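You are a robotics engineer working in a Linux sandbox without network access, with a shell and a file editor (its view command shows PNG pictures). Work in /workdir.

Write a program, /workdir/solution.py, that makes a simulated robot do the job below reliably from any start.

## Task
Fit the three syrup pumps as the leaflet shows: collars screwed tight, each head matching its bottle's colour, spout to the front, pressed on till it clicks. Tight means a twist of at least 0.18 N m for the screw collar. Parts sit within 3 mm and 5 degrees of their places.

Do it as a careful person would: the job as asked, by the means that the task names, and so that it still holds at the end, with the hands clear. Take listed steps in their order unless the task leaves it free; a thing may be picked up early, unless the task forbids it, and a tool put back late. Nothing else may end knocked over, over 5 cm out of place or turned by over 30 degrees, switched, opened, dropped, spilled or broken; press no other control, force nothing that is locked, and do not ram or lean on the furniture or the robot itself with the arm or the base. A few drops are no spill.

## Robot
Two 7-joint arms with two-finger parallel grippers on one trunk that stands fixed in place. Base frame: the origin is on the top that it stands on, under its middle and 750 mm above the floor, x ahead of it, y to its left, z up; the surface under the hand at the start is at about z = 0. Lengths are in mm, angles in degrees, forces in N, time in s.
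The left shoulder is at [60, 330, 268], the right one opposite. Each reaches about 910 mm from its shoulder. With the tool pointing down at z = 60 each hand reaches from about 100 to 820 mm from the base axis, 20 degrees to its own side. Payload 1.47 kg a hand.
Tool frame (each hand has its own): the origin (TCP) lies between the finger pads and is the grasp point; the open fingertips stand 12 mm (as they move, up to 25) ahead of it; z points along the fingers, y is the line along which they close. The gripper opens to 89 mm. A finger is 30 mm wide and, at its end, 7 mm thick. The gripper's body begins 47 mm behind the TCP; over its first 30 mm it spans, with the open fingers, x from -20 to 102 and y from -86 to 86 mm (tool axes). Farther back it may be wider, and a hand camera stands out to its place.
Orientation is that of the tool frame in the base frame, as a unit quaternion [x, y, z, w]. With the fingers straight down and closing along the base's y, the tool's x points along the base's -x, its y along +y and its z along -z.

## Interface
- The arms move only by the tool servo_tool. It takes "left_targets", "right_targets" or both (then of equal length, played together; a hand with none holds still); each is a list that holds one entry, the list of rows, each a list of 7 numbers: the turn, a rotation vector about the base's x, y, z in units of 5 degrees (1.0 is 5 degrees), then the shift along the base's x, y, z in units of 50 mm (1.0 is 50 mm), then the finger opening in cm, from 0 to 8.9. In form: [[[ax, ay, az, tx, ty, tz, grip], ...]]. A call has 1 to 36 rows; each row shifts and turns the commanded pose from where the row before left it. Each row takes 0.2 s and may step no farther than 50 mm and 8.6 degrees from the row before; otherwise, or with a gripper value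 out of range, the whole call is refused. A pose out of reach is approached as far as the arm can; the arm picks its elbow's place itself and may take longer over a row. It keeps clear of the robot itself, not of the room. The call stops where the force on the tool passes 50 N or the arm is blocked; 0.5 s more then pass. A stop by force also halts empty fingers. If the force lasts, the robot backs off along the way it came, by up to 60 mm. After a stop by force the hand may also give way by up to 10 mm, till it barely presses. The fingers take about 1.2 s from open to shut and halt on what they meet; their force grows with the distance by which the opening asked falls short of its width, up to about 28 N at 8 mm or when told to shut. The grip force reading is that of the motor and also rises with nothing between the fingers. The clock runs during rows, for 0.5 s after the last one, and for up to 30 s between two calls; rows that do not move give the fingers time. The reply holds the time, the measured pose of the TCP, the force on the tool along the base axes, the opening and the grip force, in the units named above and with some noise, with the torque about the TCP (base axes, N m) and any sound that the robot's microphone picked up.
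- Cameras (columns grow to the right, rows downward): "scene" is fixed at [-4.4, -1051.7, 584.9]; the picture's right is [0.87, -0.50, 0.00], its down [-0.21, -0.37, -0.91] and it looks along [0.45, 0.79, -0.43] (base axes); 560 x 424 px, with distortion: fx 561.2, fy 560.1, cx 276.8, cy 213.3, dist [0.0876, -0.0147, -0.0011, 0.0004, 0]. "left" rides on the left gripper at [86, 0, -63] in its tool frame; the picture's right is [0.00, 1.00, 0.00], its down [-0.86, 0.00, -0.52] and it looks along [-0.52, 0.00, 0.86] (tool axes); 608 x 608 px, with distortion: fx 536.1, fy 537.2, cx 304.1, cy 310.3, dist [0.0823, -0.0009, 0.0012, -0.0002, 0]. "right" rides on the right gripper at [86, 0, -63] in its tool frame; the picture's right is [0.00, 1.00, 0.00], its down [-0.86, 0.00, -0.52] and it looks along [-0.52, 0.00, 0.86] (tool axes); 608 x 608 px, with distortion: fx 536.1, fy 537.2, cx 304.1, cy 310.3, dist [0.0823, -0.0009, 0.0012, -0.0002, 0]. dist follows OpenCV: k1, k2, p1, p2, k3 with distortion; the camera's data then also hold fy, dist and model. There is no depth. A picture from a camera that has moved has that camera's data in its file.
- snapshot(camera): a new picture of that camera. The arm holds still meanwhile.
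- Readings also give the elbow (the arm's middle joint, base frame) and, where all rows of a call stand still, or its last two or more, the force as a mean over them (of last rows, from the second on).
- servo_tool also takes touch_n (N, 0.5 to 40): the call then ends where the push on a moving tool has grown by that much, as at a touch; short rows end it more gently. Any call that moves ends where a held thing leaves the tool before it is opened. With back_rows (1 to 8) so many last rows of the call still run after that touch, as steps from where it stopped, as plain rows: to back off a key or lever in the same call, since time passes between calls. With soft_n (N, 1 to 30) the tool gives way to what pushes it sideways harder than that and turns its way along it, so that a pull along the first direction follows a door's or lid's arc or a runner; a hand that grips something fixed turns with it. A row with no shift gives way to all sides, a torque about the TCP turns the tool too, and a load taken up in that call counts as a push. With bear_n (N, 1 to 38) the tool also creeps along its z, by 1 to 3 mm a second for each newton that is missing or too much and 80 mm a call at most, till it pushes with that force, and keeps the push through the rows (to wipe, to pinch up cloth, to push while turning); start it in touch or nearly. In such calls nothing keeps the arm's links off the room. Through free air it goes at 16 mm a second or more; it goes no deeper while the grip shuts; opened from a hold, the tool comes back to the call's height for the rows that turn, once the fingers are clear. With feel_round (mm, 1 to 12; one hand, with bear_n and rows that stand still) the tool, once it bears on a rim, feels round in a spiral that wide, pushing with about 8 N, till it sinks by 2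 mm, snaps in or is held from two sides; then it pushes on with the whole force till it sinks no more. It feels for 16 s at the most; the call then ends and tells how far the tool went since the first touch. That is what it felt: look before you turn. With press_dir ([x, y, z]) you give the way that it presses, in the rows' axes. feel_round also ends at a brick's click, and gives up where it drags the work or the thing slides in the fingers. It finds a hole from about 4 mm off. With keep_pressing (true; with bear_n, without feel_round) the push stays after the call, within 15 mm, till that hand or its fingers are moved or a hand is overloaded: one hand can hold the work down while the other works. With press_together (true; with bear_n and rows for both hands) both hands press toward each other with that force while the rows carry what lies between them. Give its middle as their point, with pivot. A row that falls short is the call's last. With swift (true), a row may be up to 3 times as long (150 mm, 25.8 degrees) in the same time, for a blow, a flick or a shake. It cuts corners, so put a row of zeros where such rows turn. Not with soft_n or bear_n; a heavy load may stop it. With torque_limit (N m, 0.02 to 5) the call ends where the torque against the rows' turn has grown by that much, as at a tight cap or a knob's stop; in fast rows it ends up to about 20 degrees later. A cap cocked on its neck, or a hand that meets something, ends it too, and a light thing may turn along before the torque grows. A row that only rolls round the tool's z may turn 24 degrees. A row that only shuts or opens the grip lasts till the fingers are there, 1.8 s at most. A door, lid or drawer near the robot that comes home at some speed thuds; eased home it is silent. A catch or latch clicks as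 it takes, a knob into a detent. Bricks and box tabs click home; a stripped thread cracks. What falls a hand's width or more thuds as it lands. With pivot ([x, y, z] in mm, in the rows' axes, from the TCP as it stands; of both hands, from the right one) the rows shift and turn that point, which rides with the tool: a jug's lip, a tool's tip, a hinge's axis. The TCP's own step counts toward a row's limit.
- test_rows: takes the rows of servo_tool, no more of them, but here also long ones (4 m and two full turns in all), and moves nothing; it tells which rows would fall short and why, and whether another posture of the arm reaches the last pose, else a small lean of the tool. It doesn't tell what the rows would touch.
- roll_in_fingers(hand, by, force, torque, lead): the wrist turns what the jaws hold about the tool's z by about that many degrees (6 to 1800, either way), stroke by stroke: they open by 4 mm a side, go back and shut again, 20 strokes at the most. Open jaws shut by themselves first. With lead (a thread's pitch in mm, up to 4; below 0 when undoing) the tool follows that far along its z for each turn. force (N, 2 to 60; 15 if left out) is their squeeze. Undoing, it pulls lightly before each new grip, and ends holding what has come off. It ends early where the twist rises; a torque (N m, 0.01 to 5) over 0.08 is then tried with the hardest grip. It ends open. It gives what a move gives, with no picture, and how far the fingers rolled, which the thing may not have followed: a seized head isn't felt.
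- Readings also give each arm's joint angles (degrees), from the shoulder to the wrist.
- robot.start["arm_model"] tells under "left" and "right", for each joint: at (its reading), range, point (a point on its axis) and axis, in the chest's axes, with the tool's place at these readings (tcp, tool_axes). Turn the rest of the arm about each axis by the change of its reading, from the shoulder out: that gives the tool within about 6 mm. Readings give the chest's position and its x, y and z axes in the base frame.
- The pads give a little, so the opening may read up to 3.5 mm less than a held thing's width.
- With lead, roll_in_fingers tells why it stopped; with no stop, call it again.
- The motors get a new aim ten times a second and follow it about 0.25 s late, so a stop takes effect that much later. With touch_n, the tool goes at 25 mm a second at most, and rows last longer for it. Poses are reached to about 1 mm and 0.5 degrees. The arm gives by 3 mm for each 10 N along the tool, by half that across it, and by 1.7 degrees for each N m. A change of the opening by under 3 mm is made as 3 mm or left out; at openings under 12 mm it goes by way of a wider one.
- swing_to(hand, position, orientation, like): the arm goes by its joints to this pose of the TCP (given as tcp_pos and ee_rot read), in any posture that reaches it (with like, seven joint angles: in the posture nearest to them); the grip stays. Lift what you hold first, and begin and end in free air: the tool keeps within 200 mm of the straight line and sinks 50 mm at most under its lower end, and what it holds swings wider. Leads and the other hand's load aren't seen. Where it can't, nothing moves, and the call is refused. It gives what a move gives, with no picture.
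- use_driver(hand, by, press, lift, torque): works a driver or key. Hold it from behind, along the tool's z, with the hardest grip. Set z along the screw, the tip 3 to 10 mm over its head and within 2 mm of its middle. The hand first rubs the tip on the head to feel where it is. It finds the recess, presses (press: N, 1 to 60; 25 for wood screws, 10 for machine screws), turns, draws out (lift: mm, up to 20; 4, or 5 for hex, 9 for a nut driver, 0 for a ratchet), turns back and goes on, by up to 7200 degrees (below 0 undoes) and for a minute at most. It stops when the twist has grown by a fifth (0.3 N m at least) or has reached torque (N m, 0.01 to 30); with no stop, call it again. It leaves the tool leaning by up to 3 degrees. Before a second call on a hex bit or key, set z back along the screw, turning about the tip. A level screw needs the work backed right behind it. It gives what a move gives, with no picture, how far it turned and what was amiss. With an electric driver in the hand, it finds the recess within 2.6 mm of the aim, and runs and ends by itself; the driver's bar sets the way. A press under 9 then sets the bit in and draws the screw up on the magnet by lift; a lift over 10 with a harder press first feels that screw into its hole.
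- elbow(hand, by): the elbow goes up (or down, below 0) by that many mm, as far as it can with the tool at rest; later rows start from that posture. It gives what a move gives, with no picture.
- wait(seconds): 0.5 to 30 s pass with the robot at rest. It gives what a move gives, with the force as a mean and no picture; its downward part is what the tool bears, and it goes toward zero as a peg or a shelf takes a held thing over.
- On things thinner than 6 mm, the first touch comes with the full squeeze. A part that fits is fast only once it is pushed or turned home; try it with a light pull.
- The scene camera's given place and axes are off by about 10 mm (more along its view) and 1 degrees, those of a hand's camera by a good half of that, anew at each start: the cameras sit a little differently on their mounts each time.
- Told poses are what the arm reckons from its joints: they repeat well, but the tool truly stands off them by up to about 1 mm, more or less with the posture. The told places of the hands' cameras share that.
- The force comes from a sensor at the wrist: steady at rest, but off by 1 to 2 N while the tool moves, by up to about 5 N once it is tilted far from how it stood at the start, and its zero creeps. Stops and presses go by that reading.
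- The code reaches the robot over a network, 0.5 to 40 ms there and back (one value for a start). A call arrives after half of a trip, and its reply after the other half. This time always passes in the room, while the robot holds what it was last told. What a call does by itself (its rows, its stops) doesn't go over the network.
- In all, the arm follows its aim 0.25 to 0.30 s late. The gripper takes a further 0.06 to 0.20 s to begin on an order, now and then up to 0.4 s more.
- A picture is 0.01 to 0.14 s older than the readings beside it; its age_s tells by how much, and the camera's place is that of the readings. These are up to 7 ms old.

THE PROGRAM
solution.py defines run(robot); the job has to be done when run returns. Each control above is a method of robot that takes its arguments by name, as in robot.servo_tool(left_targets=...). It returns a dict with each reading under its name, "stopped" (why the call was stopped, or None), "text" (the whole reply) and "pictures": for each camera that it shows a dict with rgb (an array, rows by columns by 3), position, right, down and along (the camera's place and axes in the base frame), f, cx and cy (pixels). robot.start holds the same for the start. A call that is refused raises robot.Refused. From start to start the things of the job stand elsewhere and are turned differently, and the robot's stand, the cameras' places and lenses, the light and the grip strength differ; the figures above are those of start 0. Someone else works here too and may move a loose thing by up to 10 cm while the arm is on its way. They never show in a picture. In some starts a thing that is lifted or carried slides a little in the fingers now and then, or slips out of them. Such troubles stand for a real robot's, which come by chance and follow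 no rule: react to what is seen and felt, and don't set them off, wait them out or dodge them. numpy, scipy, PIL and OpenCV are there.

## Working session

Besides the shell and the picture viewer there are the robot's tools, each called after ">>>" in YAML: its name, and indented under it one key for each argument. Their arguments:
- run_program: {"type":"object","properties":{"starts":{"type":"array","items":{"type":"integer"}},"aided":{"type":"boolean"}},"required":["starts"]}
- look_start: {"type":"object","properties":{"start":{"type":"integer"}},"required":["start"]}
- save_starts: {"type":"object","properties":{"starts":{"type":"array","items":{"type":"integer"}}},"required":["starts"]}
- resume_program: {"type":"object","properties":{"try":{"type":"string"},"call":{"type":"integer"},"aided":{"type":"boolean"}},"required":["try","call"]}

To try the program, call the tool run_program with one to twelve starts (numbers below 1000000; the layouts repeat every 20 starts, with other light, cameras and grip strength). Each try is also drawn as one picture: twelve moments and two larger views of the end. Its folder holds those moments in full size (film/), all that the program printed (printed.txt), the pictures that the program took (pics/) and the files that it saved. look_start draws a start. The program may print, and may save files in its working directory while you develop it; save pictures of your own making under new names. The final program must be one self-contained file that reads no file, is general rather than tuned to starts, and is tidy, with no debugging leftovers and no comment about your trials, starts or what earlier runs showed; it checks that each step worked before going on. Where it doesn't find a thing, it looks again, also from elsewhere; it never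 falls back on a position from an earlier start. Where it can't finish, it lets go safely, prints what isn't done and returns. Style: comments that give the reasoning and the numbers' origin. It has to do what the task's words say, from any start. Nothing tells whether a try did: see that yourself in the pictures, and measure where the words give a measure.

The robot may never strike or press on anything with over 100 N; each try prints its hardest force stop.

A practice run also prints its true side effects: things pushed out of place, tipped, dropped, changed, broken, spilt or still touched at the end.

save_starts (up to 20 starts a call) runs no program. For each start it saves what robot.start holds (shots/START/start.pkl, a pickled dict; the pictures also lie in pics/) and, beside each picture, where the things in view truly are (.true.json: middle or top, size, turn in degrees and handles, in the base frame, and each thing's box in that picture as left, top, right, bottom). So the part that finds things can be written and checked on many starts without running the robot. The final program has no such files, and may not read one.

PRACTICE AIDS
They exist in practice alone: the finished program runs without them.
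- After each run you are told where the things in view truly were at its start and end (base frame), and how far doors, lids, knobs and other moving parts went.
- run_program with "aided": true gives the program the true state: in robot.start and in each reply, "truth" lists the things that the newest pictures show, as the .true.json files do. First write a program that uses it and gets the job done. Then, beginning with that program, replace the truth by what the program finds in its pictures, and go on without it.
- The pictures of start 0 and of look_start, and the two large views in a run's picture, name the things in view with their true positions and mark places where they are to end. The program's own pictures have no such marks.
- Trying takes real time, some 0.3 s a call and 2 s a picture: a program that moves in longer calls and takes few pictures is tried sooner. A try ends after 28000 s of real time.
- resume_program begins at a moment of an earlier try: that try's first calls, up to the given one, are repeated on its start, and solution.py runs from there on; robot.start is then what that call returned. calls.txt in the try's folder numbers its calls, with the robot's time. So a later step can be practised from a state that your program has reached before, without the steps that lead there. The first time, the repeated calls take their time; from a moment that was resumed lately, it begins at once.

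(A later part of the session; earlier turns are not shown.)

```bash
cd /workdir/dev; cat hooks.py x_drop.py; echo ------; cat tv.py t11.py; echo -----; cat t20.py t21.py t18.py dd.py lay.py
```

```text
# ================= practice-only hooks (not in the final program) =================
import pickle, time, traceback, functools, sys
np.set_printoptions(precision=2, suppress=True, linewidth=200)
_run = run
_T0 = time.time()
_clock = [0]
_truth = [None]
_print = print
_LOG = sys.stdout if 'REPLAY' in globals() else open('log.txt', 'w')
def _log(*a): _print(f'[{_clock[0]:6.1f}|{time.time()-_T0:5.0f}]', *a, flush=True, file=_LOG)
def print(*a):
    if 'REPLAY' not in globals(): _print(*a)
    _log('>>>', *a)
def _P(T): return f'{T[:3,3]} {turn_of(T)}' if T is not None else 'None'
class _Rec:
    def __init__(s, r):
        s.r = r; s.start = r.start; s.Refused = r.Refused; s.log = [('start', {}, s.strip(r.start))]; s.pic = 0; s.n = 0
    def strip(s, rep):
        rep = dict(rep)
        if rep.get('pictures'):
            rep['pictures'] = {k: {**v, 'rgb': cv2.imencode('.png', v['rgb'])[1]} for k, v in rep['pictures'].items()}
        return rep
    def __getattr__(s, name):
        def call(**kw):
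            try: rep = getattr(s.r, name)(**kw)
            except s.Refused as e:
                s.log.append((name, kw, str(e))); _log('REFUSED', name, e); raise
            s.n += 1
            s.log.append((name, kw, s.strip(rep))); _clock[0] = rep.get('clock', _clock[0])
            if name == 'snapshot':
                s.pic += 1; _log(f'    pic {s.pic} (call {s.n})')
                if 'truth' in rep: _truth[0] = rep['truth']
            if name == 'test_rows' and 'short' in rep['text']: _log('  test_rows', rep['text'])
            if rep.get('heard') or rep.get('stopped') or name == 'roll_in_fingers':
                _log(f'  call {s.n}', name, 'heard', rep.get('heard'), 'stopped', str(rep.get('stopped'))[:60], rep.get('right_tcp_pos'), rep.get('right_contact_force'), 'w', rep.get('right_gripper_width'), rep.get('fingers rolled', ''), rep.get('strokes', ''))
            return rep
        return call
def _wrap(cls, name, show):
    if not hasattr(cls, name): print('no hook for', name); return
    f = getattr(cls, name)
    @functools.wraps(f)
    def g(self, *a, **k):
        r = f(self, *a, **k); show(self, r, *a); return r
    setattr(cls, name, g)
def _near(at, word):
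    ts = [t for t in (_truth[0] or []) if word(t['name'])]
    if not ts: return ''
    t = min(ts, key=lambda t: norm(np.subtract(t['centre'], at)))
    return f"| true {t['centre']} yaw {t['yaw']} tilt {t['tilt']}"
_WORD = {'pump': lambda n: 'pump' in n and 'head' not in n and 'holder' not in n, 'collar': lambda n: 'collar' in n, 'head': lambda n: 'head' in n}
def _T(x): return f"{x.kind.name} {x.colour} {x.pose[:3,3]} tilt {tilt_of(x.pose):.1f} yaw {bearing(x.pose[:3,0]):.1f} s {x.support:.2f} n {len(x.sightings)}"
def _show_station(S):
    _log('SURVEY rack', _P(S.rack), 'fitted', S.fitted)
    for x in S.loose: _log('    ', _T(x))
_wrap(Job, 'survey', lambda j, r, *a: _show_station(j.station))
_wrap(Station, 'calibrate', lambda s, r, h, v: _log('calibrate', round(r, 2), _P(inv(h.told_mount) @ h.mount)))
_wrap(Job, 'examine', lambda j, r, kind, b: _log('EXAMINE', kind.name, b, 'off', _P(j.station.offset(r, b)), round(r.support, 2), 'rack yaw %.1f' % bearing(j.station.rack[:3, 0]), _near(r.pose[:3, 3], _WORD[kind.name])))
_wrap(Job, 'press', lambda j, r, axis, zero, f: _log('press:', f, j.hand.tool[:3, 3], 'F', j.hand.force - zero, j.hand.heard))
_wrap(Job, 'pick', lambda j, r, thing, T, w: _log('PICKED', _T(thing), 'w', j.hand.opening, 'tool z', j.hand.tool[:3, 2], j.hand.read('joint angles')))
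_wrap(Job, 'line_up', lambda j, r, b: _log('lined up', b, 'off', _P(inv(r) @ j.hand.tool @ j.hold), 'tool z', j.hand.tool[:3, 2]))
_wrap(Job, 'turn_head', lambda j, r, h, b, a: _log('TURNED', b, round(a, 1)))
_wrap(Job, 'set_down', lambda j, r, p: _log('SET DOWN', _P(p)))
_locate = locate
def locate(shape, T, views, leeway, cover=()):
    r = _locate(shape, T, views, leeway, cover)
    _log(f'    locate[{sys._getframe(1).f_code.co_name}]', 'moved', _P(inv(T) @ r[0]), 'support', round(r[1], 2))
    if 'SHOW' in globals(): SHOW(sys._getframe(1).f_code.co_name, shape, r[0], views, cover)
    return r
_move = Hand.move
def _m(self, T, rest=0, **o):
    r = _move(self, T, rest, **o)
    if rest == 3: _log('      step', self.tool[:3, 3], 'F', self.force, 'M', self.read('moment'), self.reply.get('heard') or '')
    return r
Hand.move = _m
def run(robot):
    rec = _Rec(robot)
    try: _run(rec)
    except Exception: print(traceback.format_exc())
    _log('END')
    if 'REPLAY' not in globals():
        b = pickle.dumps(rec.log)
        for i in range(0, len(b), 30000000): open(f'replay.{i // 30000000:02d}', 'wb').write(b[i:i + 30000000])

def _run(robot):
    job = Job(robot); S = job.station; hand = job.hand
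    rng = np.random.default_rng(int(abs(robot.start['left_tcp_pos'][0]) * 10 + robot.start['pictures']['right']['f'] * 10))
    job.idle.swing(pose((250, 545, 400)) @ downward(180))
    job.survey()
    def pictures():
        hand.set_grip(89); seen = {}
        def note():
            for t in _truth[0]:
                if 'pump' in t['name'] and 'holder' not in t['name'] or 'collar' in t['name']: seen[(t['name'], tuple(t['centre']))] = t
        for spot in SPOTS:
            job.look_down(spot); note()
        for side in (-120, 0, 120):
            job.look_round(1, (side,)); note()
        for spot in MORE_SPOTS:
            job.look_down(spot); note()
        for t in seen.values(): _log('TRUE', t['name'], t['centre'], t['size'], t['yaw'], t['tilt'], t['foot_top_z'])
    def drop(kind, bottle):
        things = [t for t in S.loose if t.kind is kind and t.colour in (None, bottle) and S.bottle_under(t) is None]
        plan = next(((thing, *grip) for thing in things for grip in job.plans(thing, bottle)), None)
        if not plan: return
        job.pick(*plan)
        phase = rng.choice(3, p=(0.25, 0.3, 0.45))
        T, _ = next(job.placings(kind, job.hold, job.width, bottle))
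        if phase == 0:
            goal = job.aloft(hand.aim); goal = up((goal[2, 3] - hand.aim[2, 3]) * rng.uniform(0, .7)) @ hand.aim
            hand.go(goal); goal = up(60) @ goal
        elif phase == 1:
            job.rise(); a = hand.aim[:3, 3].copy(); b = job.aloft(T)[:3, 3]; u = rng.uniform(0, .7)
            hand.go(pose((b - a) * u) @ hand.aim); goal = pose(unit(b - a) * 90) @ hand.aim
        else:
            job.line_up(bottle)
            hand.go(up(rng.uniform(10, 70)) @ hand.aim); goal = up(-8) @ hand.aim
        _log('DROP', kind.name, bottle, 'phase', phase, hand.tool[:3, 3])
        hand.grip = job.width + 5
        try: hand.move(goal, rest=5)
        except Trouble: pass
        hand.set_grip(job.width + 25); S.held = None; job.rise()
    for kind in KINDS:
        for bottle in range(3):
            job.tried = []
            try:
                if kind is PUMP and rng.random() < 0.6:
                    job.deliver(kind, bottle); S.fitted[bottle] = 1
                else: drop(kind, bottle)
            except Trouble as t:
                _log('trouble', t); S.held = None; hand.set_grip(89); job.rise()
                if S.rack is None: S.rack = rack
            rack = S.rack
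        pictures()
------
import sys,pickle,json,glob,os,time,types
sys.path.insert(0,'/workdir/dev')
exec(''.join(open(f).read() for f in sorted(glob.glob('/workdir/dev/src/[a-y]_*.py'))))
from vis import draw,save
np.set_printoptions(precision=2,suppress=True,linewidth=200)
def fake(start=0):
    return types.SimpleNamespace(start=pickle.load(open(f'/workdir/shots/{start}/start.pkl','rb')))
def snap(f,hand):
    d=pickle.load(open(f,'rb')); hand.reply=d['last']; return View(list(d['snap']['pictures'].values())[0],hand)
def over(v,shape,T,cover=(),gain=1.3):
    P,n=v.edges(shape,T,cover); uv=v.project(carry(T,P)); g,c=v.nearest_edges(uv,n,1.5); ok=(c>.2)&(abs(g)<1.1)
    return draw(v,[(uv[ok],(0,255,0)),(uv[~ok],(255,0,255))],gain=gain)
exec(open('/workdir/dev/tv.py').read())
import lay
def setup(s):
    job=Job(fake(s)); S=job.station; heads=0
    for t in lay.things(s):
        c=np.array(t['centre'],float)
        if t['name']=='syrup rack': S.rack=pose((c[0],c[1],143),(0,0,t['yaw']))
        if t['name']=='syrup pump': S.loose.append(Thing(PUMP,None,pose((c[0],c[1],130)))); S.places[PUMP].append(c[:2])
        if t['name']=='screw collar': S.loose.append(Thing(COLLAR,None,pose((c[0],c[1],28))))
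        if t['name']=='pump head':
            T=pose((c[0],c[1],34),(0,0,t['yaw']-90))@pose((-0,0,0)); S.loose.append(Thing(HEAD,heads,T)); heads+=1
    return job
if __name__=='__main__':
  for s in map(int,sys.argv[1:]):
    job=setup(s); S=job.station; print('start',s,len(S.loose),S.rack[:3,3],bearing(S.rack[:3,0]))
    for kind in KINDS:
        for b in range(3):
            t0=time.time(); job.tried=[]
            things=[t for t in S.loose if t.kind is kind and t.colour in (None,b)]
            plan=next(((thing,*g) for thing in things for g in job.plans(thing,b)),None)
            if not plan: print('  ',kind.name,b,'NO PLAN',[t.pose[:3,3] for t in things]); S.fitted[b]+=1; continue
            th,T,w=plan; P,_=next(job.placings(kind,inv(T)@th.pose,w,b))
            S.loose.remove(th); 
            off=inv(S.rim(b)@kind.home)@P@inv(T)@th.pose
            S.fitted[b]+=1
            print(f'   {kind.name:6} {b} at {th.pose[:3,3]} lean {180-tilt_of(T):.0f} cam {bearing(T[:3,0]):.0f} w {w} tcp z {T[2,3]:.1f} -> cam {bearing(P[:3,0]):.0f} yawoff {bearing(off[:3,0]):.0f}  {time.time()-t0:.1f}s',
              [job.hand.joints_for(job.aloft(job.upright(b,140,sd))) is not None for sd in (-120,0,120)], job.hand.joints_for(job.lifted(job.upright(b,20)),job.upright(b,20)) is not None)
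-----
# offline: plans for fallen parts at the recorded drop places
exec(open('/workdir/dev/t11.py').read().split("if __name__")[0])
rng=np.random.default_rng(int(sys.argv[1]))
CASES=[(0,HEAD,(137,-110),0),(0,HEAD,(163,-411),8),(3,COLLAR,(213,108),8),(3,HEAD,(262,-25),8),(5,PUMP,(622,135),0),(5,HEAD,(385,-369),8),(5,HEAD,(256,-237),8),
 (6,HEAD,(286,-92),8),(7,HEAD,(615,-182),0),(7,COLLAR,(299,-152),8),(7,HEAD,(470,-206),0),(13,COLLAR,(260,19),8),(13,HEAD,(86,-172),0),(15,HEAD,(317,-102),8),(15,COLLAR,(216,-48),8),
 (17,COLLAR,(248,-200),8),(18,COLLAR,(147,-138),0),(19,HEAD,(540,-186),0),(4,PUMP,(250,-20),8),(11,PUMP,(300,-200),8)]
for s,kind,xy,floor in CASES[int(sys.argv[1])::2]:
  for upward in [r for r in kind.rests if r[2]!=1 and r[1]>=0]:
    job=setup(s); S=job.station
    for t in S.loose:
        if t.kind is not PUMP: S.places[t.kind].append(t.pose[:2,3])
    n=KINDS.index(kind); b=int(rng.integers(3)); S.fitted=[n+1 if i<b else n for i in range(3)]
    S.loose=[t for t in S.loose if KINDS.index(t.kind)>n or t.kind is kind and t.colour is not None and t.colour>b]
    th=Thing(kind,b if kind is HEAD else None,pose((0,0,floor))@spin(rng.uniform(0,360))@kind.resting(upward)); th.pose[:2,3]+=xy-th.middle[:2]; 
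    gap=room(carry(th.pose,kind.surface),S.obstacles()); S.loose.append(th)
    t0=time.time(); plan=next(job.plans(th,b),None); head=f'{s:2} {kind.name:6} b{b} {xy} tilt {tilt_of(th.pose):.0f} gap {gap:.0f}:'
    def G(T,w): h=inv(th.pose)@T; return f'w {w} lean {180-tilt_of(h):.0f} off-vertical {180-tilt_of(T):.0f} cam {"up" if T[2,0]>0 else "down"}'
    if plan:
        T,w=plan; P,_=next(job.placings(kind,inv(T)@th.pose,w,b)); off=inv(S.rim(b)@kind.home)@P@inv(T)@th.pose
        print(head,G(T,w),'-> cam',"up" if P[2,0]>0 else "down",f'yawoff {bearing(off[:3,0]):.0f}',job.hand.joints_for(job.lifted(P),P).round(),f'{time.time()-t0:.0f}s',flush=True); continue
    for k,(T,w) in enumerate(itertools.islice(job.grips(th),40)):
        L=job.better_place(th,inv(T)@th.pose,w,b)
        if L is not None: print(head,'SHIFT',k,G(T,w),'-> tilt %.0f'%tilt_of(L),'offv %.0f'%(180-tilt_of(L@inv(th.pose)@T)),L[:3,3].round(),f'{time.time()-t0:.0f}s',flush=True); break
    else: print(head,'NO PLAN, grips:',len(list(job.grips(th))),f'{time.time()-t0:.0f}s',flush=True)
# offline: plans for fallen parts at the recorded drop places
exec(open('/workdir/dev/t11.py').read().split("if __name__")[0])
WANT=eval(sys.argv[2])
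rng=np.random.default_rng(int(sys.argv[1]))
CASES=[(0,HEAD,(137,-110),0),(0,HEAD,(163,-411),8),(3,COLLAR,(213,108),8),(3,HEAD,(262,-25),8),(5,PUMP,(622,135),0),(5,HEAD,(385,-369),8),(5,HEAD,(256,-237),8),
 (6,HEAD,(286,-92),8),(7,HEAD,(615,-182),0),(7,COLLAR,(299,-152),8),(7,HEAD,(470,-206),0),(13,COLLAR,(260,19),8),(13,HEAD,(86,-172),0),(15,HEAD,(317,-102),8),(15,COLLAR,(216,-48),8),
 (17,COLLAR,(248,-200),8),(18,COLLAR,(147,-138),0),(19,HEAD,(540,-186),0),(4,PUMP,(250,-20),8),(11,PUMP,(300,-200),8)]
for s,kind,xy,floor in CASES[int(sys.argv[1])::2]:
  for upward in [r for r in kind.rests if r[2]!=1 and r[1]>=0]:
    job=setup(s); S=job.station
    for t in S.loose:
        if t.kind is not PUMP: S.places[t.kind].append(t.pose[:2,3])
    n=KINDS.index(kind); b=int(rng.integers(3)); S.fitted=[n+1 if i<b else n for i in range(3)]
    S.loose=[t for t in S.loose if KINDS.index(t.kind)>n or t.kind is kind and t.colour is not None and t.colour>b]
    th=Thing(kind,b if kind is HEAD else None,pose((0,0,floor))@spin(rng.uniform(0,360))@kind.resting(upward)); th.pose[:2,3]+=xy-th.middle[:2]; 
    gap=room(carry(th.pose,kind.surface),S.obstacles()); S.loose.append(th)
    if (s,xy,round(tilt_of(th.pose)/10)) not in WANT: continue
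    print(s,kind.name,b,xy,'axis',round(bearing(th.pose[:3,2])),'x',round(bearing(th.pose[:3,0])),'rack',S.rack[:3,3],round(bearing(S.rack[:3,0])))
    def spy(options,kind,*without):
        obs=np.array(S.obstacles(*without))
        for cost,T,part,w in options:
            pts=np.vstack([carry(e,hand_points(w+PLAY)) for e in (T,T@up(-BACK))]); g=[room(pts,o[None]) for o in obs]; o=obs[np.argmin(g)]
            back=T@up(-BACK)
            print(f'   w {w} lean {180-tilt_of(inv(part)@T):.0f} offv {180-tilt_of(T):.0f} toward {bearing(T[:3,2]):.0f} cam {bearing(T[:3,0]):.0f} gap {min(g):.0f} by {o.round()}',[job.hand.joints_for(*way) is not None for way in ((job.lifted(T,60),T),(job.lifted(back),back,T))])
        return iter(())
    job.workable=spy; job.grips(th)
exec(open('/workdir/dev/dd.py').read())
NAME={'syrup pump':PUMP,'screw collar':COLLAR,'pump head':HEAD}
MID={PUMP:(0,0,-38),COLLAR:(0,0,-10),HEAD:(19,0,-13)}
for s in map(int,sys.argv[1:]):
    R,vs,ts=last_round(s); S=R.job.station; S.rack=R.racks[0]
    S.places[PUMP]=[np.array([float(x) for x in m.split()])[:2] for m in re.findall(r'pump None \[(.*?)\]',R.text)[:3]]
    t0=time.time(); S.find_fallen(vs); print('start',s,round(time.time()-t0))
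    left=list(S.loose)
    for t in ts:
        if t['name'] in NAME and 0<t['centre'][2]<60:
            f=[x for x in left if x.kind is NAME[t['name']] and norm(carry(x.pose,MID[x.kind])-t['centre'])<15]
            print('  ',t['name'],t['centre'],t['tilt'],t['yaw'],'->',*[f'{carry(x.pose,MID[x.kind])-t["centre"]} tilt {tilt_of(x.pose):.0f} axis {bearing(x.pose[:3,2]):.0f} col {x.colour} s {x.support:.2f}' for x in f] or ['MISSED'])
            for x in f: left.remove(x)
    for x in left: print('   FALSE',x.kind.name,x.pose[:3,3],round(tilt_of(x.pose)),x.colour,round(x.support,2))
    sys.stdout.flush()
exec(open('/workdir/dev/rv.py').read())
STARTS=(23,25,27,30,33,34,35)
def last_round(s):
    R=Run(f'016_start{s}'); n=len(R.pics)-1; vs=[R.view(i) for i in range(n-12,n+1)]
    seen={}
    for v in vs:
        for t in v.truth: seen[(t['name'],tuple(np.round(np.array(t['centre'])/6)))]=t
    return R,vs,list(seen.values())
import json,pickle,numpy as np,cv2,glob
def things(s):
    T={}
    for f in sorted(glob.glob(f'/workdir/shots/{s}/pics/*.true.json')):
        for t in json.load(open(f))['things']:
            T[(t['name'],tuple(t['centre']))]=t
    return list(T.values())
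if __name__=='__main__':
    ims=[]
    for s in range(20):
        im=np.full((420,460,3),255,np.uint8); k=0.4
        P=lambda p:(int(200-(p[1])*k-20),int(400-p[0]*k*1.0-40))
        st=pickle.load(open(f'/workdir/shots/{s}/start.pkl','rb'))
        for t in things(s):
            c=np.array(t['centre'][:2]); a=np.radians(t['yaw']); u=np.array([np.cos(a),np.sin(a)]); v=np.array([-u[1],u[0]])
            q=[c+i*u*t['size'][0]/2+j*v*t['size'][1]/2 for i,j in((1,1),(1,-1),(-1,-1),(-1,1))]
            col={'syrup rack':(0,0,255),'leaflet':(0,150,0),'pump head':(0,160,220)}.get(t['name'],(0,0,0))
            cv2.polylines(im,[np.array([P(x) for x in q])],True,col,1)
            if t['name']=='syrup rack': cv2.arrowedLine(im,P(c),P(c-v*80),col,1)
            if t['name']=='pump head': cv2.circle(im,P(c+v*19),5,col,-1)
        for y in(330,-330): cv2.circle(im,P((60,y)),25,(128,128,128),1)
        for sd in('left','right'): cv2.circle(im,P(st[sd+'_tcp_pos']),4,(255,0,0),-1)
        cv2.putText(im,str(s),(5,20),0,.7,(0,0,0),2); ims.append(im[60:400])
        print(s,st['left_tcp_pos'],st['right_tcp_pos'],st['chest position'],st['left_joint angles'],st['right_joint angles'])
    cv2.imwrite('/workdir/dev/m.png',np.vstack([np.hstack(ims[i:i+4]) for i in range(0,20,4)]))
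```

View /workdir/start0/pics/000_scene.png

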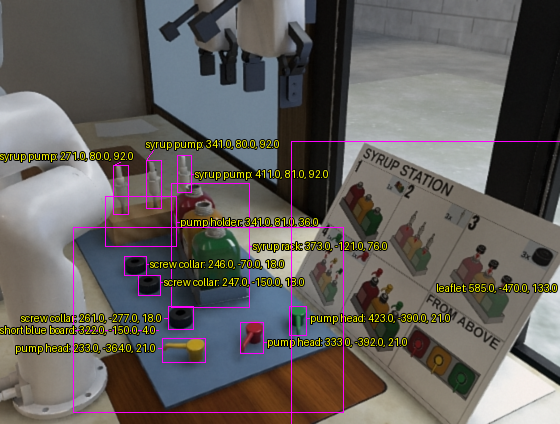

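```bash
cd /workdir/dev; export OMP_NUM_THREADS=1 OPENBLAS_NUM_THREADS=1; (python3 t11.py 0 1 2 3 4 5 6 7 8 9 > /tmp/t11a.txt 2>&1 &); python3 t11.py 10 11 12 13 14 15 16 17 18 19 > /tmp/t11b.txt 2>&1; sleep 15; cat /tmp/t11a.txt /tmp/t11b.txt | cut -c1-170
```

```text
start 0 9 [ 373. -121.  143.] -100.0
   pump   0 at [271.  80. 130.] lean 0 cam 180 w 16 tcp z 160.0 -> cam -175 yawoff 105  4.8s [True, True, True] True
   pump   1 at [341.  80. 130.] lean 0 cam 180 w 16 tcp z 160.0 -> cam -175 yawoff 105  4.5s [True, True, True] True
   pump   2 at [411.  81. 130.] lean 0 cam -160 w 16 tcp z 160.0 -> cam 175 yawoff 75  4.3s [True, True, True] True
   collar 0 at [246. -70.  28.] lean 0 cam 140 w 39 tcp z 36.0 -> cam -155 yawoff 165  2.4s [True, True, True] True
   collar 1 at [ 247. -150.   28.] lean 0 cam 180 w 39 tcp z 36.0 -> cam 140 yawoff 60  2.4s [True, True, True] True
   collar 2 at [ 261. -277.   28.] lean 40 cam 100 w 39 tcp z 37.8 -> cam -15 yawoff -15  2.4s [True, True, True] True
   head   0 at [ 333. -392.   34.] lean 0 cam -160 w 28 tcp z 42.8 -> cam 150 yawoff -0  1.6s [True, True, True] True
   head   1 at [ 233. -364.   34.] lean 24 cam 125 w 28 tcp z 41.1 -> cam 150 yawoff -0  1.6s [True, True, True] True
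   head   2 at [ 423. -390.   34.] lean 12 cam -140 w 28 tcp z 42.4 -> cam 150 yawoff -0  1.6s [True, True, True] True
start 1 8 [ 420. -102.  143.] 87.0
   pump   0 at [337. 132. 130.] lean 0 cam 180 w 16 tcp z 160.0 -> cam 177 yawoff -90  4.5s [True, True, True] True
   pump   1 at [407. 130. 130.] lean 0 cam 180 w 16 tcp z 160.0 -> cam 177 yawoff -90  4.1s [True, True, True] True
   pump 2 NO PLAN []
   collar 0 at [253. -15.  28.] lean 0 cam -160 w 39 tcp z 36.0 -> cam 137 yawoff -150  2.3s [True, True, True] True
   collar 1 at [235. -95.  28.] lean 0 cam 140 w 39 tcp z 36.0 -> cam 137 yawoff -90  2.3s [True, True, True] True
   collar 2 at [ 233. -175.   28.] lean 12 cam 120 w 39 tcp z 38.5 -> cam 177 yawoff -30  2.4s [True, True, True] True
   head   0 at [ 303. -328.   34.] lean 0 cam -142 w 28 tcp z 42.8 -> cam 17 yawoff 0  1.5s [True, True, True] True
   head   1 at [ 214. -308.   34.] lean 24 cam -37 w 28 tcp z 41.1 -> cam 177 yawoff 0  1.5s [True, True, True] True
   head   2 at [ 403. -341.   34.] lean 0 cam -142 w 28 tcp z 42.8 -> cam -23 yawoff 0  1.5s [True, True, True] True
start 2 9 [393. -13. 143.] 76.0
   pump   0 at [271. 225. 130.] lean 0 cam 180 w 16 tcp z 160.0 -> cam -179 yawoff -75  4.9s [True, True, True] True
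   pump   1 at [341. 224. 130.] lean 0 cam 180 w 16 tcp z 160.0 -> cam -179 yawoff -75  4.6s [True, True, True] True
   pump   2 at [411. 224. 130.] lean 12 cam 180 w 16 tcp z 162.5 -> cam -179 yawoff -75  4.9s [True, True, True] True
   collar 0 at [245.  75.  28.] lean 0 cam -160 w 39 tcp z 36.0 -> cam -174 yawoff -90  2.5s [True, True, True] True
   collar 1 at [238. -56.  28.] lean 0 cam 120 w 39 tcp z 36.0 -> cam -164 yawoff 0  2.5s [True, True, True] True
   collar 2 at [ 233. -125.   28.] lean 0 cam 180 w 39 tcp z 36.0 -> cam -164 yawoff -60  2.5s [True, True, True] True
   head   0 at [ 319. -237.   34.] lean 0 cam -140 w 28 tcp z 42.8 -> cam 6 yawoff 0  1.7s [True, True, True] True
   head   1 at [ 229. -219.   34.] lean 12 cam 165 w 28 tcp z 42.4 -> cam 6 yawoff 0  1.8s [True, True, True] True
   head   2 at [ 419. -247.   34.] lean 0 cam -140 w 28 tcp z 42.8 -> cam -34 yawoff -0  1.6s [True, True, True] True
start 3 9 [376. -50. 143.] -91.0
   pump   0 at [265. 182. 130.] lean 0 cam 180 w 16 tcp z 160.0 -> cam 179 yawoff 90  5.0s [True, True, True] True
   pump   1 at [335. 181. 130.] lean 0 cam 180 w 16 tcp z 160.0 -> cam 179 yawoff 90  4.8s [True, True, True] True
   pump   2 at [405. 180. 130.] lean 0 cam 180 w 16 tcp z 160.0 -> cam 179 yawoff 90  4.5s [True, True, True] True
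   collar 0 at [237.  33.  28.] lean 0 cam -140 w 39 tcp z 36.0 -> cam 144 yawoff 15  2.4s [True, True, True] True
   collar 1 at [236. -47.  28.] lean 0 cam 120 w 39 tcp z 36.0 -> cam 149 yawoff 120  2.5s [True, True, True] True
   collar 2 at [ 236. -110.   28.] lean 0 cam 180 w 39 tcp z 36.0 -> cam 149 yawoff 60  2.5s [True, True, True] True
   head   0 at [ 307. -280.   34.] lean 0 cam -141 w 28 tcp z 42.8 -> cam -161 yawoff 0  1.6s [True, True, True] True
   head   1 at [ 217. -261.   34.] lean 24 cam -36 w 28 tcp z 41.1 -> cam -1 yawoff -0  1.7s [True, True, True] True
   head   2 at [ 407. -292.   34.] lean 0 cam -141 w 28 tcp z 42.8 -> cam 159 yawoff -0  1.6s [True, True, True] True
start 4 9 [ 427. -140.  143.] -177.0
   pump   0 at [245.  91. 130.] lean 0 cam 180 w 16 tcp z 160.0 -> cam -177 yawoff -180  4.9s [True, True, True] True
   pump   1 at [314.  95. 130.] lean 0 cam 180 w 16 tcp z 160.0 -> cam -177 yawoff -180  4.5s [True, True, True] True
   pump   2 at [384.  98. 130.] lean 0 cam 180 w 16 tcp z 160.0 -> cam -177 yawoff -180  4.1s [True, True, True] True
   collar 0 at [208. -68.  28.] lean 0 cam 140 w 39 tcp z 36.0 -> cam 173 yawoff -150  2.3s [True, True, True] True
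   collar 1 at [ 232. -140.   28.] lean 12 cam 140 w 39 tcp z 38.5 -> cam 143 yawoff -180  2.2s [True, True, True] True
   collar 2 at [ 234. -202.   28.] lean 40 cam 140 w 39 tcp z 40.1 -> cam 173 yawoff -150  2.4s [True, True, True] True
   head   0 at [ 320. -367.   34.] lean 0 cam -137 w 28 tcp z 42.8 -> cam 113 yawoff 0  1.5s [True, True, True] True
   head   1 at [ 230. -355.   34.] lean 24 cam 128 w 28 tcp z 41.1 -> cam 73 yawoff -0  1.5s [True, True, True] True
   head   2 at [ 417. -369.   34.] lean 0 cam 146 w 28 tcp z 42.8 -> cam -87 yawoff 0  1.5s [True, True, True] True
start 5 9 [365. -95. 143.] -88.0
   pump   0 at [244. 132. 130.] lean 0 cam 180 w 16 tcp z 160.0 -> cam -178 yawoff 90  4.8s [True, True, True] True
   pump   1 at [314. 134. 130.] lean 0 cam 180 w 16 tcp z 160.0 -> cam -178 yawoff 90  4.5s [True, True, True] True
   pump   2 at [384. 135. 130.] lean 0 cam 180 w 16 tcp z 160.0 -> cam -178 yawoff 90  4.4s [True, True, True] True
   collar 0 at [223. -19.  28.] lean 0 cam -140 w 39 tcp z 36.0 -> cam 147 yawoff 15  2.4s [True, True, True] True
   collar 1 at [225. -99.  28.] lean 0 cam 140 w 39 tcp z 36.0 -> cam 142 yawoff 90  2.4s [True, True, True] True
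   collar 2 at [ 227. -179.   28.] lean 12 cam 120 w 39 tcp z 38.5 -> cam -178 yawoff 150  2.5s [True, True, True] True
   head   0 at [ 324. -325.   34.] lean 0 cam -119 w 28 tcp z 42.8 -> cam -18 yawoff 0  1.5s [True, True, True] True
   head   1 at [ 254. -356.   34.] lean 24 cam 92 w 28 tcp z 41.1 -> cam 2 yawoff 0  1.6s [True, True, True] True
   head   2 at [ 425. -325.   34.] lean 24 cam -148 w 28 tcp z 38.6 -> cam -38 yawoff 0  1.5s [True, True, True] True
start 6 9 [378.  -7. 143.] -90.0
   pump   0 at [261. 222. 130.] lean 0 cam 180 w 16 tcp z 160.0 -> cam 180 yawoff 90  5.1s [True, True, True] True
   pump   1 at [331. 223. 130.] lean 0 cam 180 w 16 tcp z 160.0 -> cam 180 yawoff 90  4.7s [True, True, True] True
   pump   2 at [401. 223. 130.] lean 12 cam 180 w 16 tcp z 162.5 -> cam 180 yawoff 90  4.7s [True, True, True] True
   collar 0 at [237.  72.  28.] lean 0 cam -160 w 39 tcp z 36.0 -> cam -145 yawoff 105  2.3s [True, True, True] True
   collar 1 at [220. -32.  28.] lean 0 cam 180 w 39 tcp z 36.0 -> cam 150 yawoff 60  2.4s [True, True, True] True
   collar 2 at [ 230. -155.   28.] lean 0 cam -100 w 39 tcp z 36.0 -> cam 140 yawoff -30  2.3s [True, True, True] True
   head   0 at [ 337. -229.   34.] lean 0 cam 121 w 28 tcp z 42.8 -> cam 0 yawoff -0  1.6s [True, True, True] True
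   head   1 at [ 225. -222.   34.] lean 12 cam 165 w 28 tcp z 42.4 -> cam -160 yawoff 0  1.7s [True, True, True] True
   head   2 at [ 415. -248.   34.] lean 0 cam -140 w 28 tcp z 42.8 -> cam 160 yawoff -0  1.5s [True, True, True] True
start 7 9 [ 386. -132.  143.] 81.0
   pump   0 at [265. 130. 130.] lean 0 cam 180 w 16 tcp z 160.0 -> cam 171 yawoff -90  4.7s [True, True, True] True
   pump   1 at [335. 130. 130.] lean 0 cam 180 w 16 tcp z 160.0 -> cam -174 yawoff -75  4.5s [True, True, True] True
   pump   2 at [405. 130. 130.] lean 0 cam 180 w 16 tcp z 160.0 -> cam -174 yawoff -75  4.5s [True, True, True] True
   collar 0 at [240. -20.  28.] lean 0 cam -160 w 39 tcp z 36.0 -> cam -139 yawoff -60  2.2s [True, True, True] True
   collar 1 at [ 227. -118.   28.] lean 0 cam 180 w 39 tcp z 36.0 -> cam 141 yawoff -120  2.3s [True, True, True] True
   collar 2 at [ 248. -217.   28.] lean 24 cam 120 w 39 tcp z 39.9 -> cam 171 yawoff -30  2.2s [True, True, True] True
   head   0 at [ 337. -332.   34.] lean 12 cam -131 w 28 tcp z 42.4 -> cam 151 yawoff -0  1.4s [True, True, True] True
   head   1 at [ 226. -314.   34.] lean 24 cam 125 w 28 tcp z 41.1 -> cam -29 yawoff 0  1.5s [True, True, True] True
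   head   2 at [ 416. -341.   34.] lean 24 cam 60 w 28 tcp z 41.1 -> cam 171 yawoff -0  1.5s [True, True, True] True
start 8 9 [ 380. -100.  143.] -90.0
   pump   0 at [265. 130. 130.] lean 0 cam 180 w 16 tcp z 160.0 -> cam 180 yawoff 90  4.5s [True, True, True] True
   pump   1 at [335. 130. 130.] lean 0 cam 180 w 16 tcp z 160.0 -> cam 180 yawoff 90  4.5s [True, True, True] True
   pump   2 at [405. 130. 130.] lean 0 cam 180 w 16 tcp z 160.0 -> cam 180 yawoff 90  4.2s [True, True, True] True
   collar 0 at [240. -20.  28.] lean 0 cam -140 w 39 tcp z 36.0 -> cam 145 yawoff 15  2.4s [True, True, True] True
   collar 1 at [ 240. -100.   28.] lean 0 cam 180 w 39 tcp z 36.0 -> cam 150 yawoff 60  2.3s [True, True, True] True
   collar 2 at [ 259. -182.   28.] lean 0 cam 180 w 39 tcp z 36.0 -> cam 150 yawoff 60  2.3s [True, True, True] True
   head   0 at [ 315. -331.   34.] lean 0 cam -140 w 28 tcp z 42.8 -> cam -160 yawoff -0  1.5s [True, True, True] True
   head   1 at [ 226. -314.   34.] lean 24 cam 125 w 28 tcp z 41.1 -> cam 160 yawoff -0  1.6s [True, True, True] True
   head   2 at [ 412. -336.   34.] lean 0 cam -144 w 28 tcp z 42.8 -> cam -20 yawoff -0  1.5s [True, True, True] True
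start 9 9 [429. -32. 143.] -168.0
   pump   0 at [260. 127. 130.] lean 0 cam 180 w 16 tcp z 160.0 -> cam 177 yawoff 165  4.7s [True, True, True] True
   pump   1 at [330. 125. 130.] lean 0 cam 180 w 16 tcp z 160.0 -> cam 177 yawoff 165  4.5s [True, True, True] True
   pump   2 at [400. 123. 130.] lean 0 cam 180 w 16 tcp z 160.0 -> cam 177 yawoff 165  4.2s [True, True, True] True
   collar 0 at [231. -22.  28.] lean 12 cam 180 w 39 tcp z 38.5 -> cam 162 yawoff 150  2.3s [True, True, True] True
   collar 1 at [ 228. -102.   28.] lean 0 cam 180 w 39 tcp z 36.0 -> cam 177 yawoff 165  2.3s [True, True, True] True
   collar 2 at [ 226. -182.   28.] lean 12 cam 120 w 39 tcp z 38.5 -> cam 177 yawoff -135  2.4s [True, True, True] True
   head   0 at [ 297. -335.   34.] lean 12 cam -142 w 28 tcp z 42.4 -> cam 122 yawoff 0  1.6s [True, True, True] True
   head   1 at [ 208. -315.   34.] lean 24 cam -37 w 28 tcp z 41.1 -> cam -78 yawoff -0  1.5s [True, True, True] True
   head   2 at [ 397. -348.   34.] lean 0 cam -142 w 28 tcp z 42.8 -> cam 82 yawoff 0  1.5s [True, True, True] True
start 10 9 [ 361. -102.  143.] -92.0
   pump   0 at [252. 131. 130.] lean 0 cam 180 w 16 tcp z 160.0 -> cam 178 yawoff 90  5.1s [True, True, True] True
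   pump   1 at [322. 129. 130.] lean 0 cam 180 w 16 tcp z 160.0 -> cam 178 yawoff 90  4.6s [True, True, True] True
   pump   2 at [392. 127. 130.] lean 0 cam 180 w 16 tcp z 160.0 -> cam 178 yawoff 90  4.6s [True, True, True] True
   collar 0 at [223. -18.  28.] lean 0 cam -140 w 39 tcp z 36.0 -> cam 143 yawoff 15  2.4s [True, True, True] True
   collar 1 at [221. -98.  28.] lean 0 cam 140 w 39 tcp z 36.0 -> cam 138 yawoff 90  2.4s [True, True, True] True
   collar 2 at [ 218. -178.   28.] lean 12 cam 120 w 39 tcp z 38.5 -> cam 178 yawoff 150  2.5s [True, True, True] True
   head   0 at [ 289. -331.   34.] lean 12 cam -142 w 28 tcp z 42.4 -> cam -162 yawoff -0  1.7s [True, True, True] True
   head   1 at [ 200. -311.   34.] lean 24 cam -17 w 28 tcp z 41.1 -> cam 18 yawoff 0  1.7s [True, True, True] True
   head   2 at [ 389. -344.   34.] lean 0 cam -142 w 28 tcp z 42.8 -> cam 158 yawoff 0  1.6s [True, True, True] True
start 11 8 [439. -66. 143.] -167.0
   pump   0 at [319. 130. 130.] lean 0 cam 180 w 16 tcp z 160.0 -> cam 178 yawoff 165  4.6s [True, True, True] True
   pump   1 at [389. 130. 130.] lean 0 cam 180 w 16 tcp z 160.0 -> cam 178 yawoff 165  4.5s [True, True, True] True
   pump 2 NO PLAN []
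   collar 0 at [224. -20.  28.] lean 0 cam 140 w 39 tcp z 36.0 -> cam -177 yawoff -150  2.4s [True, True, True] True
   collar 1 at [ 224. -100.   28.] lean 0 cam 180 w 39 tcp z 36.0 -> cam 178 yawoff 165  2.4s [True, True, True] True
   collar 2 at [ 223. -180.   28.] lean 12 cam 120 w 39 tcp z 38.5 -> cam 178 yawoff -135  2.6s [True, True, True] True
   head   0 at [ 299. -331.   34.] lean 12 cam -140 w 28 tcp z 42.4 -> cam 123 yawoff -0  1.7s [True, True, True] True
   head   1 at [ 209. -314.   34.] lean 24 cam -35 w 28 tcp z 41.1 -> cam -77 yawoff -0  1.7s [True, True, True] True
   head   2 at [ 399. -342.   34.] lean 0 cam -140 w 28 tcp z 42.8 -> cam 83 yawoff -0  1.6s [True, True, True] True
start 12 9 [437. -24. 143.] 157.0
   pump   0 at [265. 130. 130.] lean 0 cam 180 w 16 tcp z 160.0 -> cam -173 yawoff -150  5.0s [True, True, True] True
   pump   1 at [335. 130. 130.] lean 0 cam 180 w 16 tcp z 160.0 -> cam -173 yawoff -150  4.8s [True, True, True] True
   pump   2 at [405. 130. 130.] lean 0 cam 180 w 16 tcp z 160.0 -> cam -173 yawoff -150  4.7s [True, True, True] True
   collar 0 at [240. -20.  28.] lean 12 cam 180 w 39 tcp z 38.5 -> cam -173 yawoff -150  2.6s [True, True, True] True
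   collar 1 at [ 240. -100.   28.] lean 0 cam 180 w 39 tcp z 36.0 -> cam -173 yawoff -150  2.5s [True, True, True] True
   collar 2 at [ 255. -217.   28.] lean 12 cam 100 w 39 tcp z 38.5 -> cam -178 yawoff -75  2.7s [True, True, True] True
   head   0 at [ 315. -331.   34.] lean 0 cam -140 w 28 tcp z 42.8 -> cam 87 yawoff -0  1.8s [True, True, True] True
   head   1 at [ 232. -296.   34.] lean 24 cam 130 w 28 tcp z 41.1 -> cam 47 yawoff 0  1.9s [True, True, True] True
   head   2 at [ 415. -341.   34.] lean 0 cam -140 w 28 tcp z 42.8 -> cam 47 yawoff -0  1.6s [True, True, True] True
start 13 9 [ 359. -103.  143.] -90.0
   pump   0 at [244. 127. 130.] lean 0 cam 180 w 16 tcp z 160.0 -> cam 180 yawoff 90  5.1s [True, True, True] True
   pump   1 at [314. 127. 130.] lean 0 cam 180 w 16 tcp z 160.0 -> cam 180 yawoff 90  5.0s [True, True, True] True
   pump   2 at [384. 127. 130.] lean 0 cam 180 w 16 tcp z 160.0 -> cam 180 yawoff 90  4.7s [True, True, True] True
   collar 0 at [219. -23.  28.] lean 0 cam -140 w 39 tcp z 36.0 -> cam 145 yawoff 15  2.5s [True, True, True] True
   collar 1 at [ 219. -103.   28.] lean 0 cam 140 w 39 tcp z 36.0 -> cam 140 yawoff 90  2.5s [True, True, True] True
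   collar 2 at [ 219. -183.   28.] lean 12 cam 180 w 39 tcp z 38.5 -> cam 180 yawoff 90  2.5s [True, True, True] True
   head   0 at [ 306. -342.   34.] lean 0 cam 143 w 28 tcp z 42.8 -> cam -160 yawoff -0  1.5s [True, True, True] True
   head   1 at [ 205. -374.   34.] lean 24 cam 119 w 28 tcp z 41.1 -> cam 20 yawoff 0  1.6s [True, True, True] True
   head   2 at [ 395. -345.   34.] lean 0 cam -140 w 28 tcp z 42.8 -> cam 160 yawoff -0  1.6s [True, True, True] True
start 14 9 [ 370. -121.  143.] 99.0
   pump   0 at [265. 130. 130.] lean 0 cam 180 w 16 tcp z 160.0 -> cam 174 yawoff -105  4.7s [True, True, True] True
   pump   1 at [335. 130. 130.] lean 0 cam 180 w 16 tcp z 160.0 -> cam 174 yawoff -105  4.4s [True, True, True] True
   pump   2 at [405. 130. 130.] lean 0 cam 180 w 16 tcp z 160.0 -> cam 174 yawoff -105  4.2s [True, True, True] True
   collar 0 at [240. -20.  28.] lean 12 cam 180 w 39 tcp z 38.5 -> cam 144 yawoff -135  2.3s [True, True, True] True
   collar 1 at [ 248. -148.   28.] lean 0 cam -160 w 39 tcp z 36.0 -> cam 149 yawoff -150  2.2s [True, True, True] True
   collar 2 at [ 228. -227.   28.] lean 12 cam 180 w 39 tcp z 38.5 -> cam -171 yawoff -90  2.4s [True, True, True] True
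   head   0 at [ 329. -340.   34.] lean 0 cam -151 w 28 tcp z 42.8 -> cam 174 yawoff -15  1.5s [True, True, True] True
   head   1 at [ 226. -314.   34.] lean 24 cam 125 w 28 tcp z 41.1 -> cam -11 yawoff 0  1.6s [True, True, True] True
   head   2 at [ 416. -341.   34.] lean 24 cam -140 w 28 tcp z 41.1 -> cam -11 yawoff -0  1.5s [True, True, True] True
start 15 9 [438.  -6. 143.] -41.0
   pump   0 at [247. 183. 130.] lean 0 cam 180 w 16 tcp z 160.0 -> cam -176 yawoff 45  4.9s [True, True, True] True
   pump   1 at [317. 181. 130.] lean 0 cam 180 w 16 tcp z 160.0 -> cam -176 yawoff 45  5.0s [True, True, True] True
   pump   2 at [387. 180. 130.] lean 0 cam 180 w 16 tcp z 160.0 -> cam -176 yawoff 45  4.7s [True, True, True] True
   collar 0 at [219.  34.  28.] lean 0 cam -140 w 39 tcp z 36.0 -> cam 179 yawoff -0  2.6s [True, True, True] True
   collar 1 at [217. -46.  28.] lean 0 cam 180 w 39 tcp z 36.0 -> cam -176 yawoff 45  2.5s [True, True, True] True
   collar 2 at [ 221. -190.   28.] lean 12 cam 100 w 39 tcp z 38.5 -> cam 179 yawoff 120  2.4s [True, True, True] True
   head   0 at [ 289. -290.   34.] lean 12 cam 86 w 28 tcp z 42.4 -> cam 49 yawoff 0  1.6s [True, True, True] True
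   head   1 at [ 222. -283.   34.] lean 24 cam 147 w 28 tcp z 41.1 -> cam -111 yawoff -0  1.6s [True, True, True] True
   head   2 at [ 401. -315.   34.] lean 0 cam 125 w 28 tcp z 42.8 -> cam 69 yawoff 0  1.5s [True, True, True] True
start 16 9 [ 359. -186.  143.] -71.0
   pump   0 at [265.  79. 130.] lean 0 cam 180 w 16 tcp z 160.0 -> cam -176 yawoff 75  4.4s [True, True, True] True
   pump   1 at [335.  75. 130.] lean 0 cam 180 w 16 tcp z 160.0 -> cam -176 yawoff 75  4.3s [True, True, True] True
   pump   2 at [404.  72. 130.] lean 0 cam 180 w 16 tcp z 160.0 -> cam 169 yawoff 60  3.9s [True, True, True] True
   collar 0 at [232. -70.  28.] lean 12 cam -140 w 39 tcp z 38.5 -> cam 179 yawoff 30  2.2s [True, True, True] True
   collar 1 at [ 217. -130.   28.] lean 0 cam -160 w 39 tcp z 36.0 -> cam 159 yawoff 30  2.1s [True, True, True] True
   collar 2 at [ 225. -230.   28.] lean 12 cam 180 w 39 tcp z 38.5 -> cam 154 yawoff 45  2.3s [True, True, True] True
   head   0 at [ 292. -385.   34.] lean 12 cam -143 w 28 tcp z 42.4 -> cam -171 yawoff -30  1.5s [True, True, True] True
   head   1 at [ 204. -363.   34.] lean 24 cam -58 w 28 tcp z 41.1 -> cam -1 yawoff 0  1.5s [True, True, True] True
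   head   2 at [ 392. -399.   34.] lean 12 cam -143 w 28 tcp z 42.4 -> cam 164 yawoff -15  1.4s [True, True, True] True
start 17 9 [429. -64. 143.] 159.0
   pump   0 at [258. 123. 130.] lean 0 cam 180 w 16 tcp z 160.0 -> cam 174 yawoff -165  4.5s [True, True, True] True
   pump   1 at [328. 123. 130.] lean 0 cam 180 w 16 tcp z 160.0 -> cam 174 yawoff -165  4.4s [True, True, True] True
   pump   2 at [398. 123. 130.] lean 0 cam 180 w 16 tcp z 160.0 -> cam 174 yawoff -165  4.4s [True, True, True] True
   collar 0 at [233. -27.  28.] lean 12 cam 140 w 39 tcp z 38.5 -> cam 119 yawoff -180  2.2s [True, True, True] True
   collar 1 at [ 237. -100.   28.] lean 12 cam 180 w 39 tcp z 38.5 -> cam -171 yawoff -150  2.1s [True, True, True] True
   collar 2 at [ 227. -214.   28.] lean 12 cam 180 w 39 tcp z 38.5 -> cam 174 yawoff -165  2.3s [True, True, True] True
   head   0 at [ 308. -338.   34.] lean 0 cam -140 w 28 tcp z 42.8 -> cam 89 yawoff -0  1.5s [True, True, True] True
   head   1 at [ 218. -321.   34.] lean 24 cam 125 w 28 tcp z 41.1 -> cam 49 yawoff 0  1.5s [True, True, True] True
   head   2 at [ 408. -348.   34.] lean 0 cam -140 w 28 tcp z 42.8 -> cam 49 yawoff 0  1.4s [True, True, True] True
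start 18 9 [ 367. -204.  143.] -91.0
   pump   0 at [256.  28. 130.] lean 0 cam 180 w 16 tcp z 160.0 -> cam 179 yawoff 90  4.3s [True, True, True] True
   pump   1 at [326.  27. 130.] lean 0 cam 180 w 16 tcp z 160.0 -> cam 179 yawoff 90  4.3s [True, True, True] True
   pump   2 at [396.  25. 130.] lean 0 cam 180 w 16 tcp z 160.0 -> cam 164 yawoff 75  4.1s [True, True, True] True
   collar 0 at [ 228. -121.   28.] lean 0 cam 140 w 39 tcp z 36.0 -> cam 139 yawoff 90  2.2s [True, True, True] True
   collar 1 at [ 227. -201.   28.] lean 12 cam 100 w 39 tcp z 38.5 -> cam 144 yawoff 135  2.2s [True, True, True] True
   collar 2 at [ 223. -262.   28.] lean 40 cam -80 w 39 tcp z 37.8 -> cam 54 yawoff -135  2.3s [True, True, True] True
   head   0 at [ 317. -443.   34.] lean 0 cam 112 w 28 tcp z 42.8 -> cam 159 yawoff 0  1.5s [True, True, True] True
   head   1 at [ 208. -415.   34.] lean 24 cam -56 w 28 tcp z 41.1 -> cam -21 yawoff 0  1.5s [True, True, True] True
   head   2 at [ 398. -446.   34.] lean 0 cam -141 w 28 tcp z 42.8 -> cam 159 yawoff -0  1.4s [True, True, True] True
start 19 9 [ 463. -116.  143.] -175.0
   pump   0 at [268.  74. 130.] lean 0 cam 180 w 16 tcp z 160.0 -> cam -175 yawoff -180  4.4s [True, True, True] True
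   pump   1 at [338.  73. 130.] lean 0 cam 180 w 16 tcp z 160.0 -> cam -175 yawoff -180  4.1s [True, True, True] True
   pump   2 at [408.  73. 130.] lean 0 cam 180 w 16 tcp z 160.0 -> cam -175 yawoff -180  3.8s [True, True, True] True
   collar 0 at [242. -76.  28.] lean 0 cam -160 w 39 tcp z 36.0 -> cam 175 yawoff 150  2.1s [True, True, True] True
   collar 1 at [ 250. -179.   28.] lean 0 cam 180 w 39 tcp z 36.0 -> cam -175 yawoff -180  2.1s [True, True, True] True
   collar 2 at [ 232. -288.   28.] lean 24 cam -100 w 39 tcp z 39.9 -> cam -5 yawoff -90  2.4s [True, True, True] True
   head   0 at [ 316. -388.   34.] lean 0 cam -140 w 28 tcp z 42.8 -> cam 115 yawoff -0  1.4s [True, True, True] True
   head   1 at [ 226. -370.   34.] lean 24 cam -55 w 28 tcp z 41.1 -> cam -105 yawoff -0  1.5s [True, True, True] True
   head   2 at [ 416. -399.   34.] lean 0 cam -140 w 28 tcp z 42.8 -> cam 75 yawoff 0  1.4s [True, True, True] True
```

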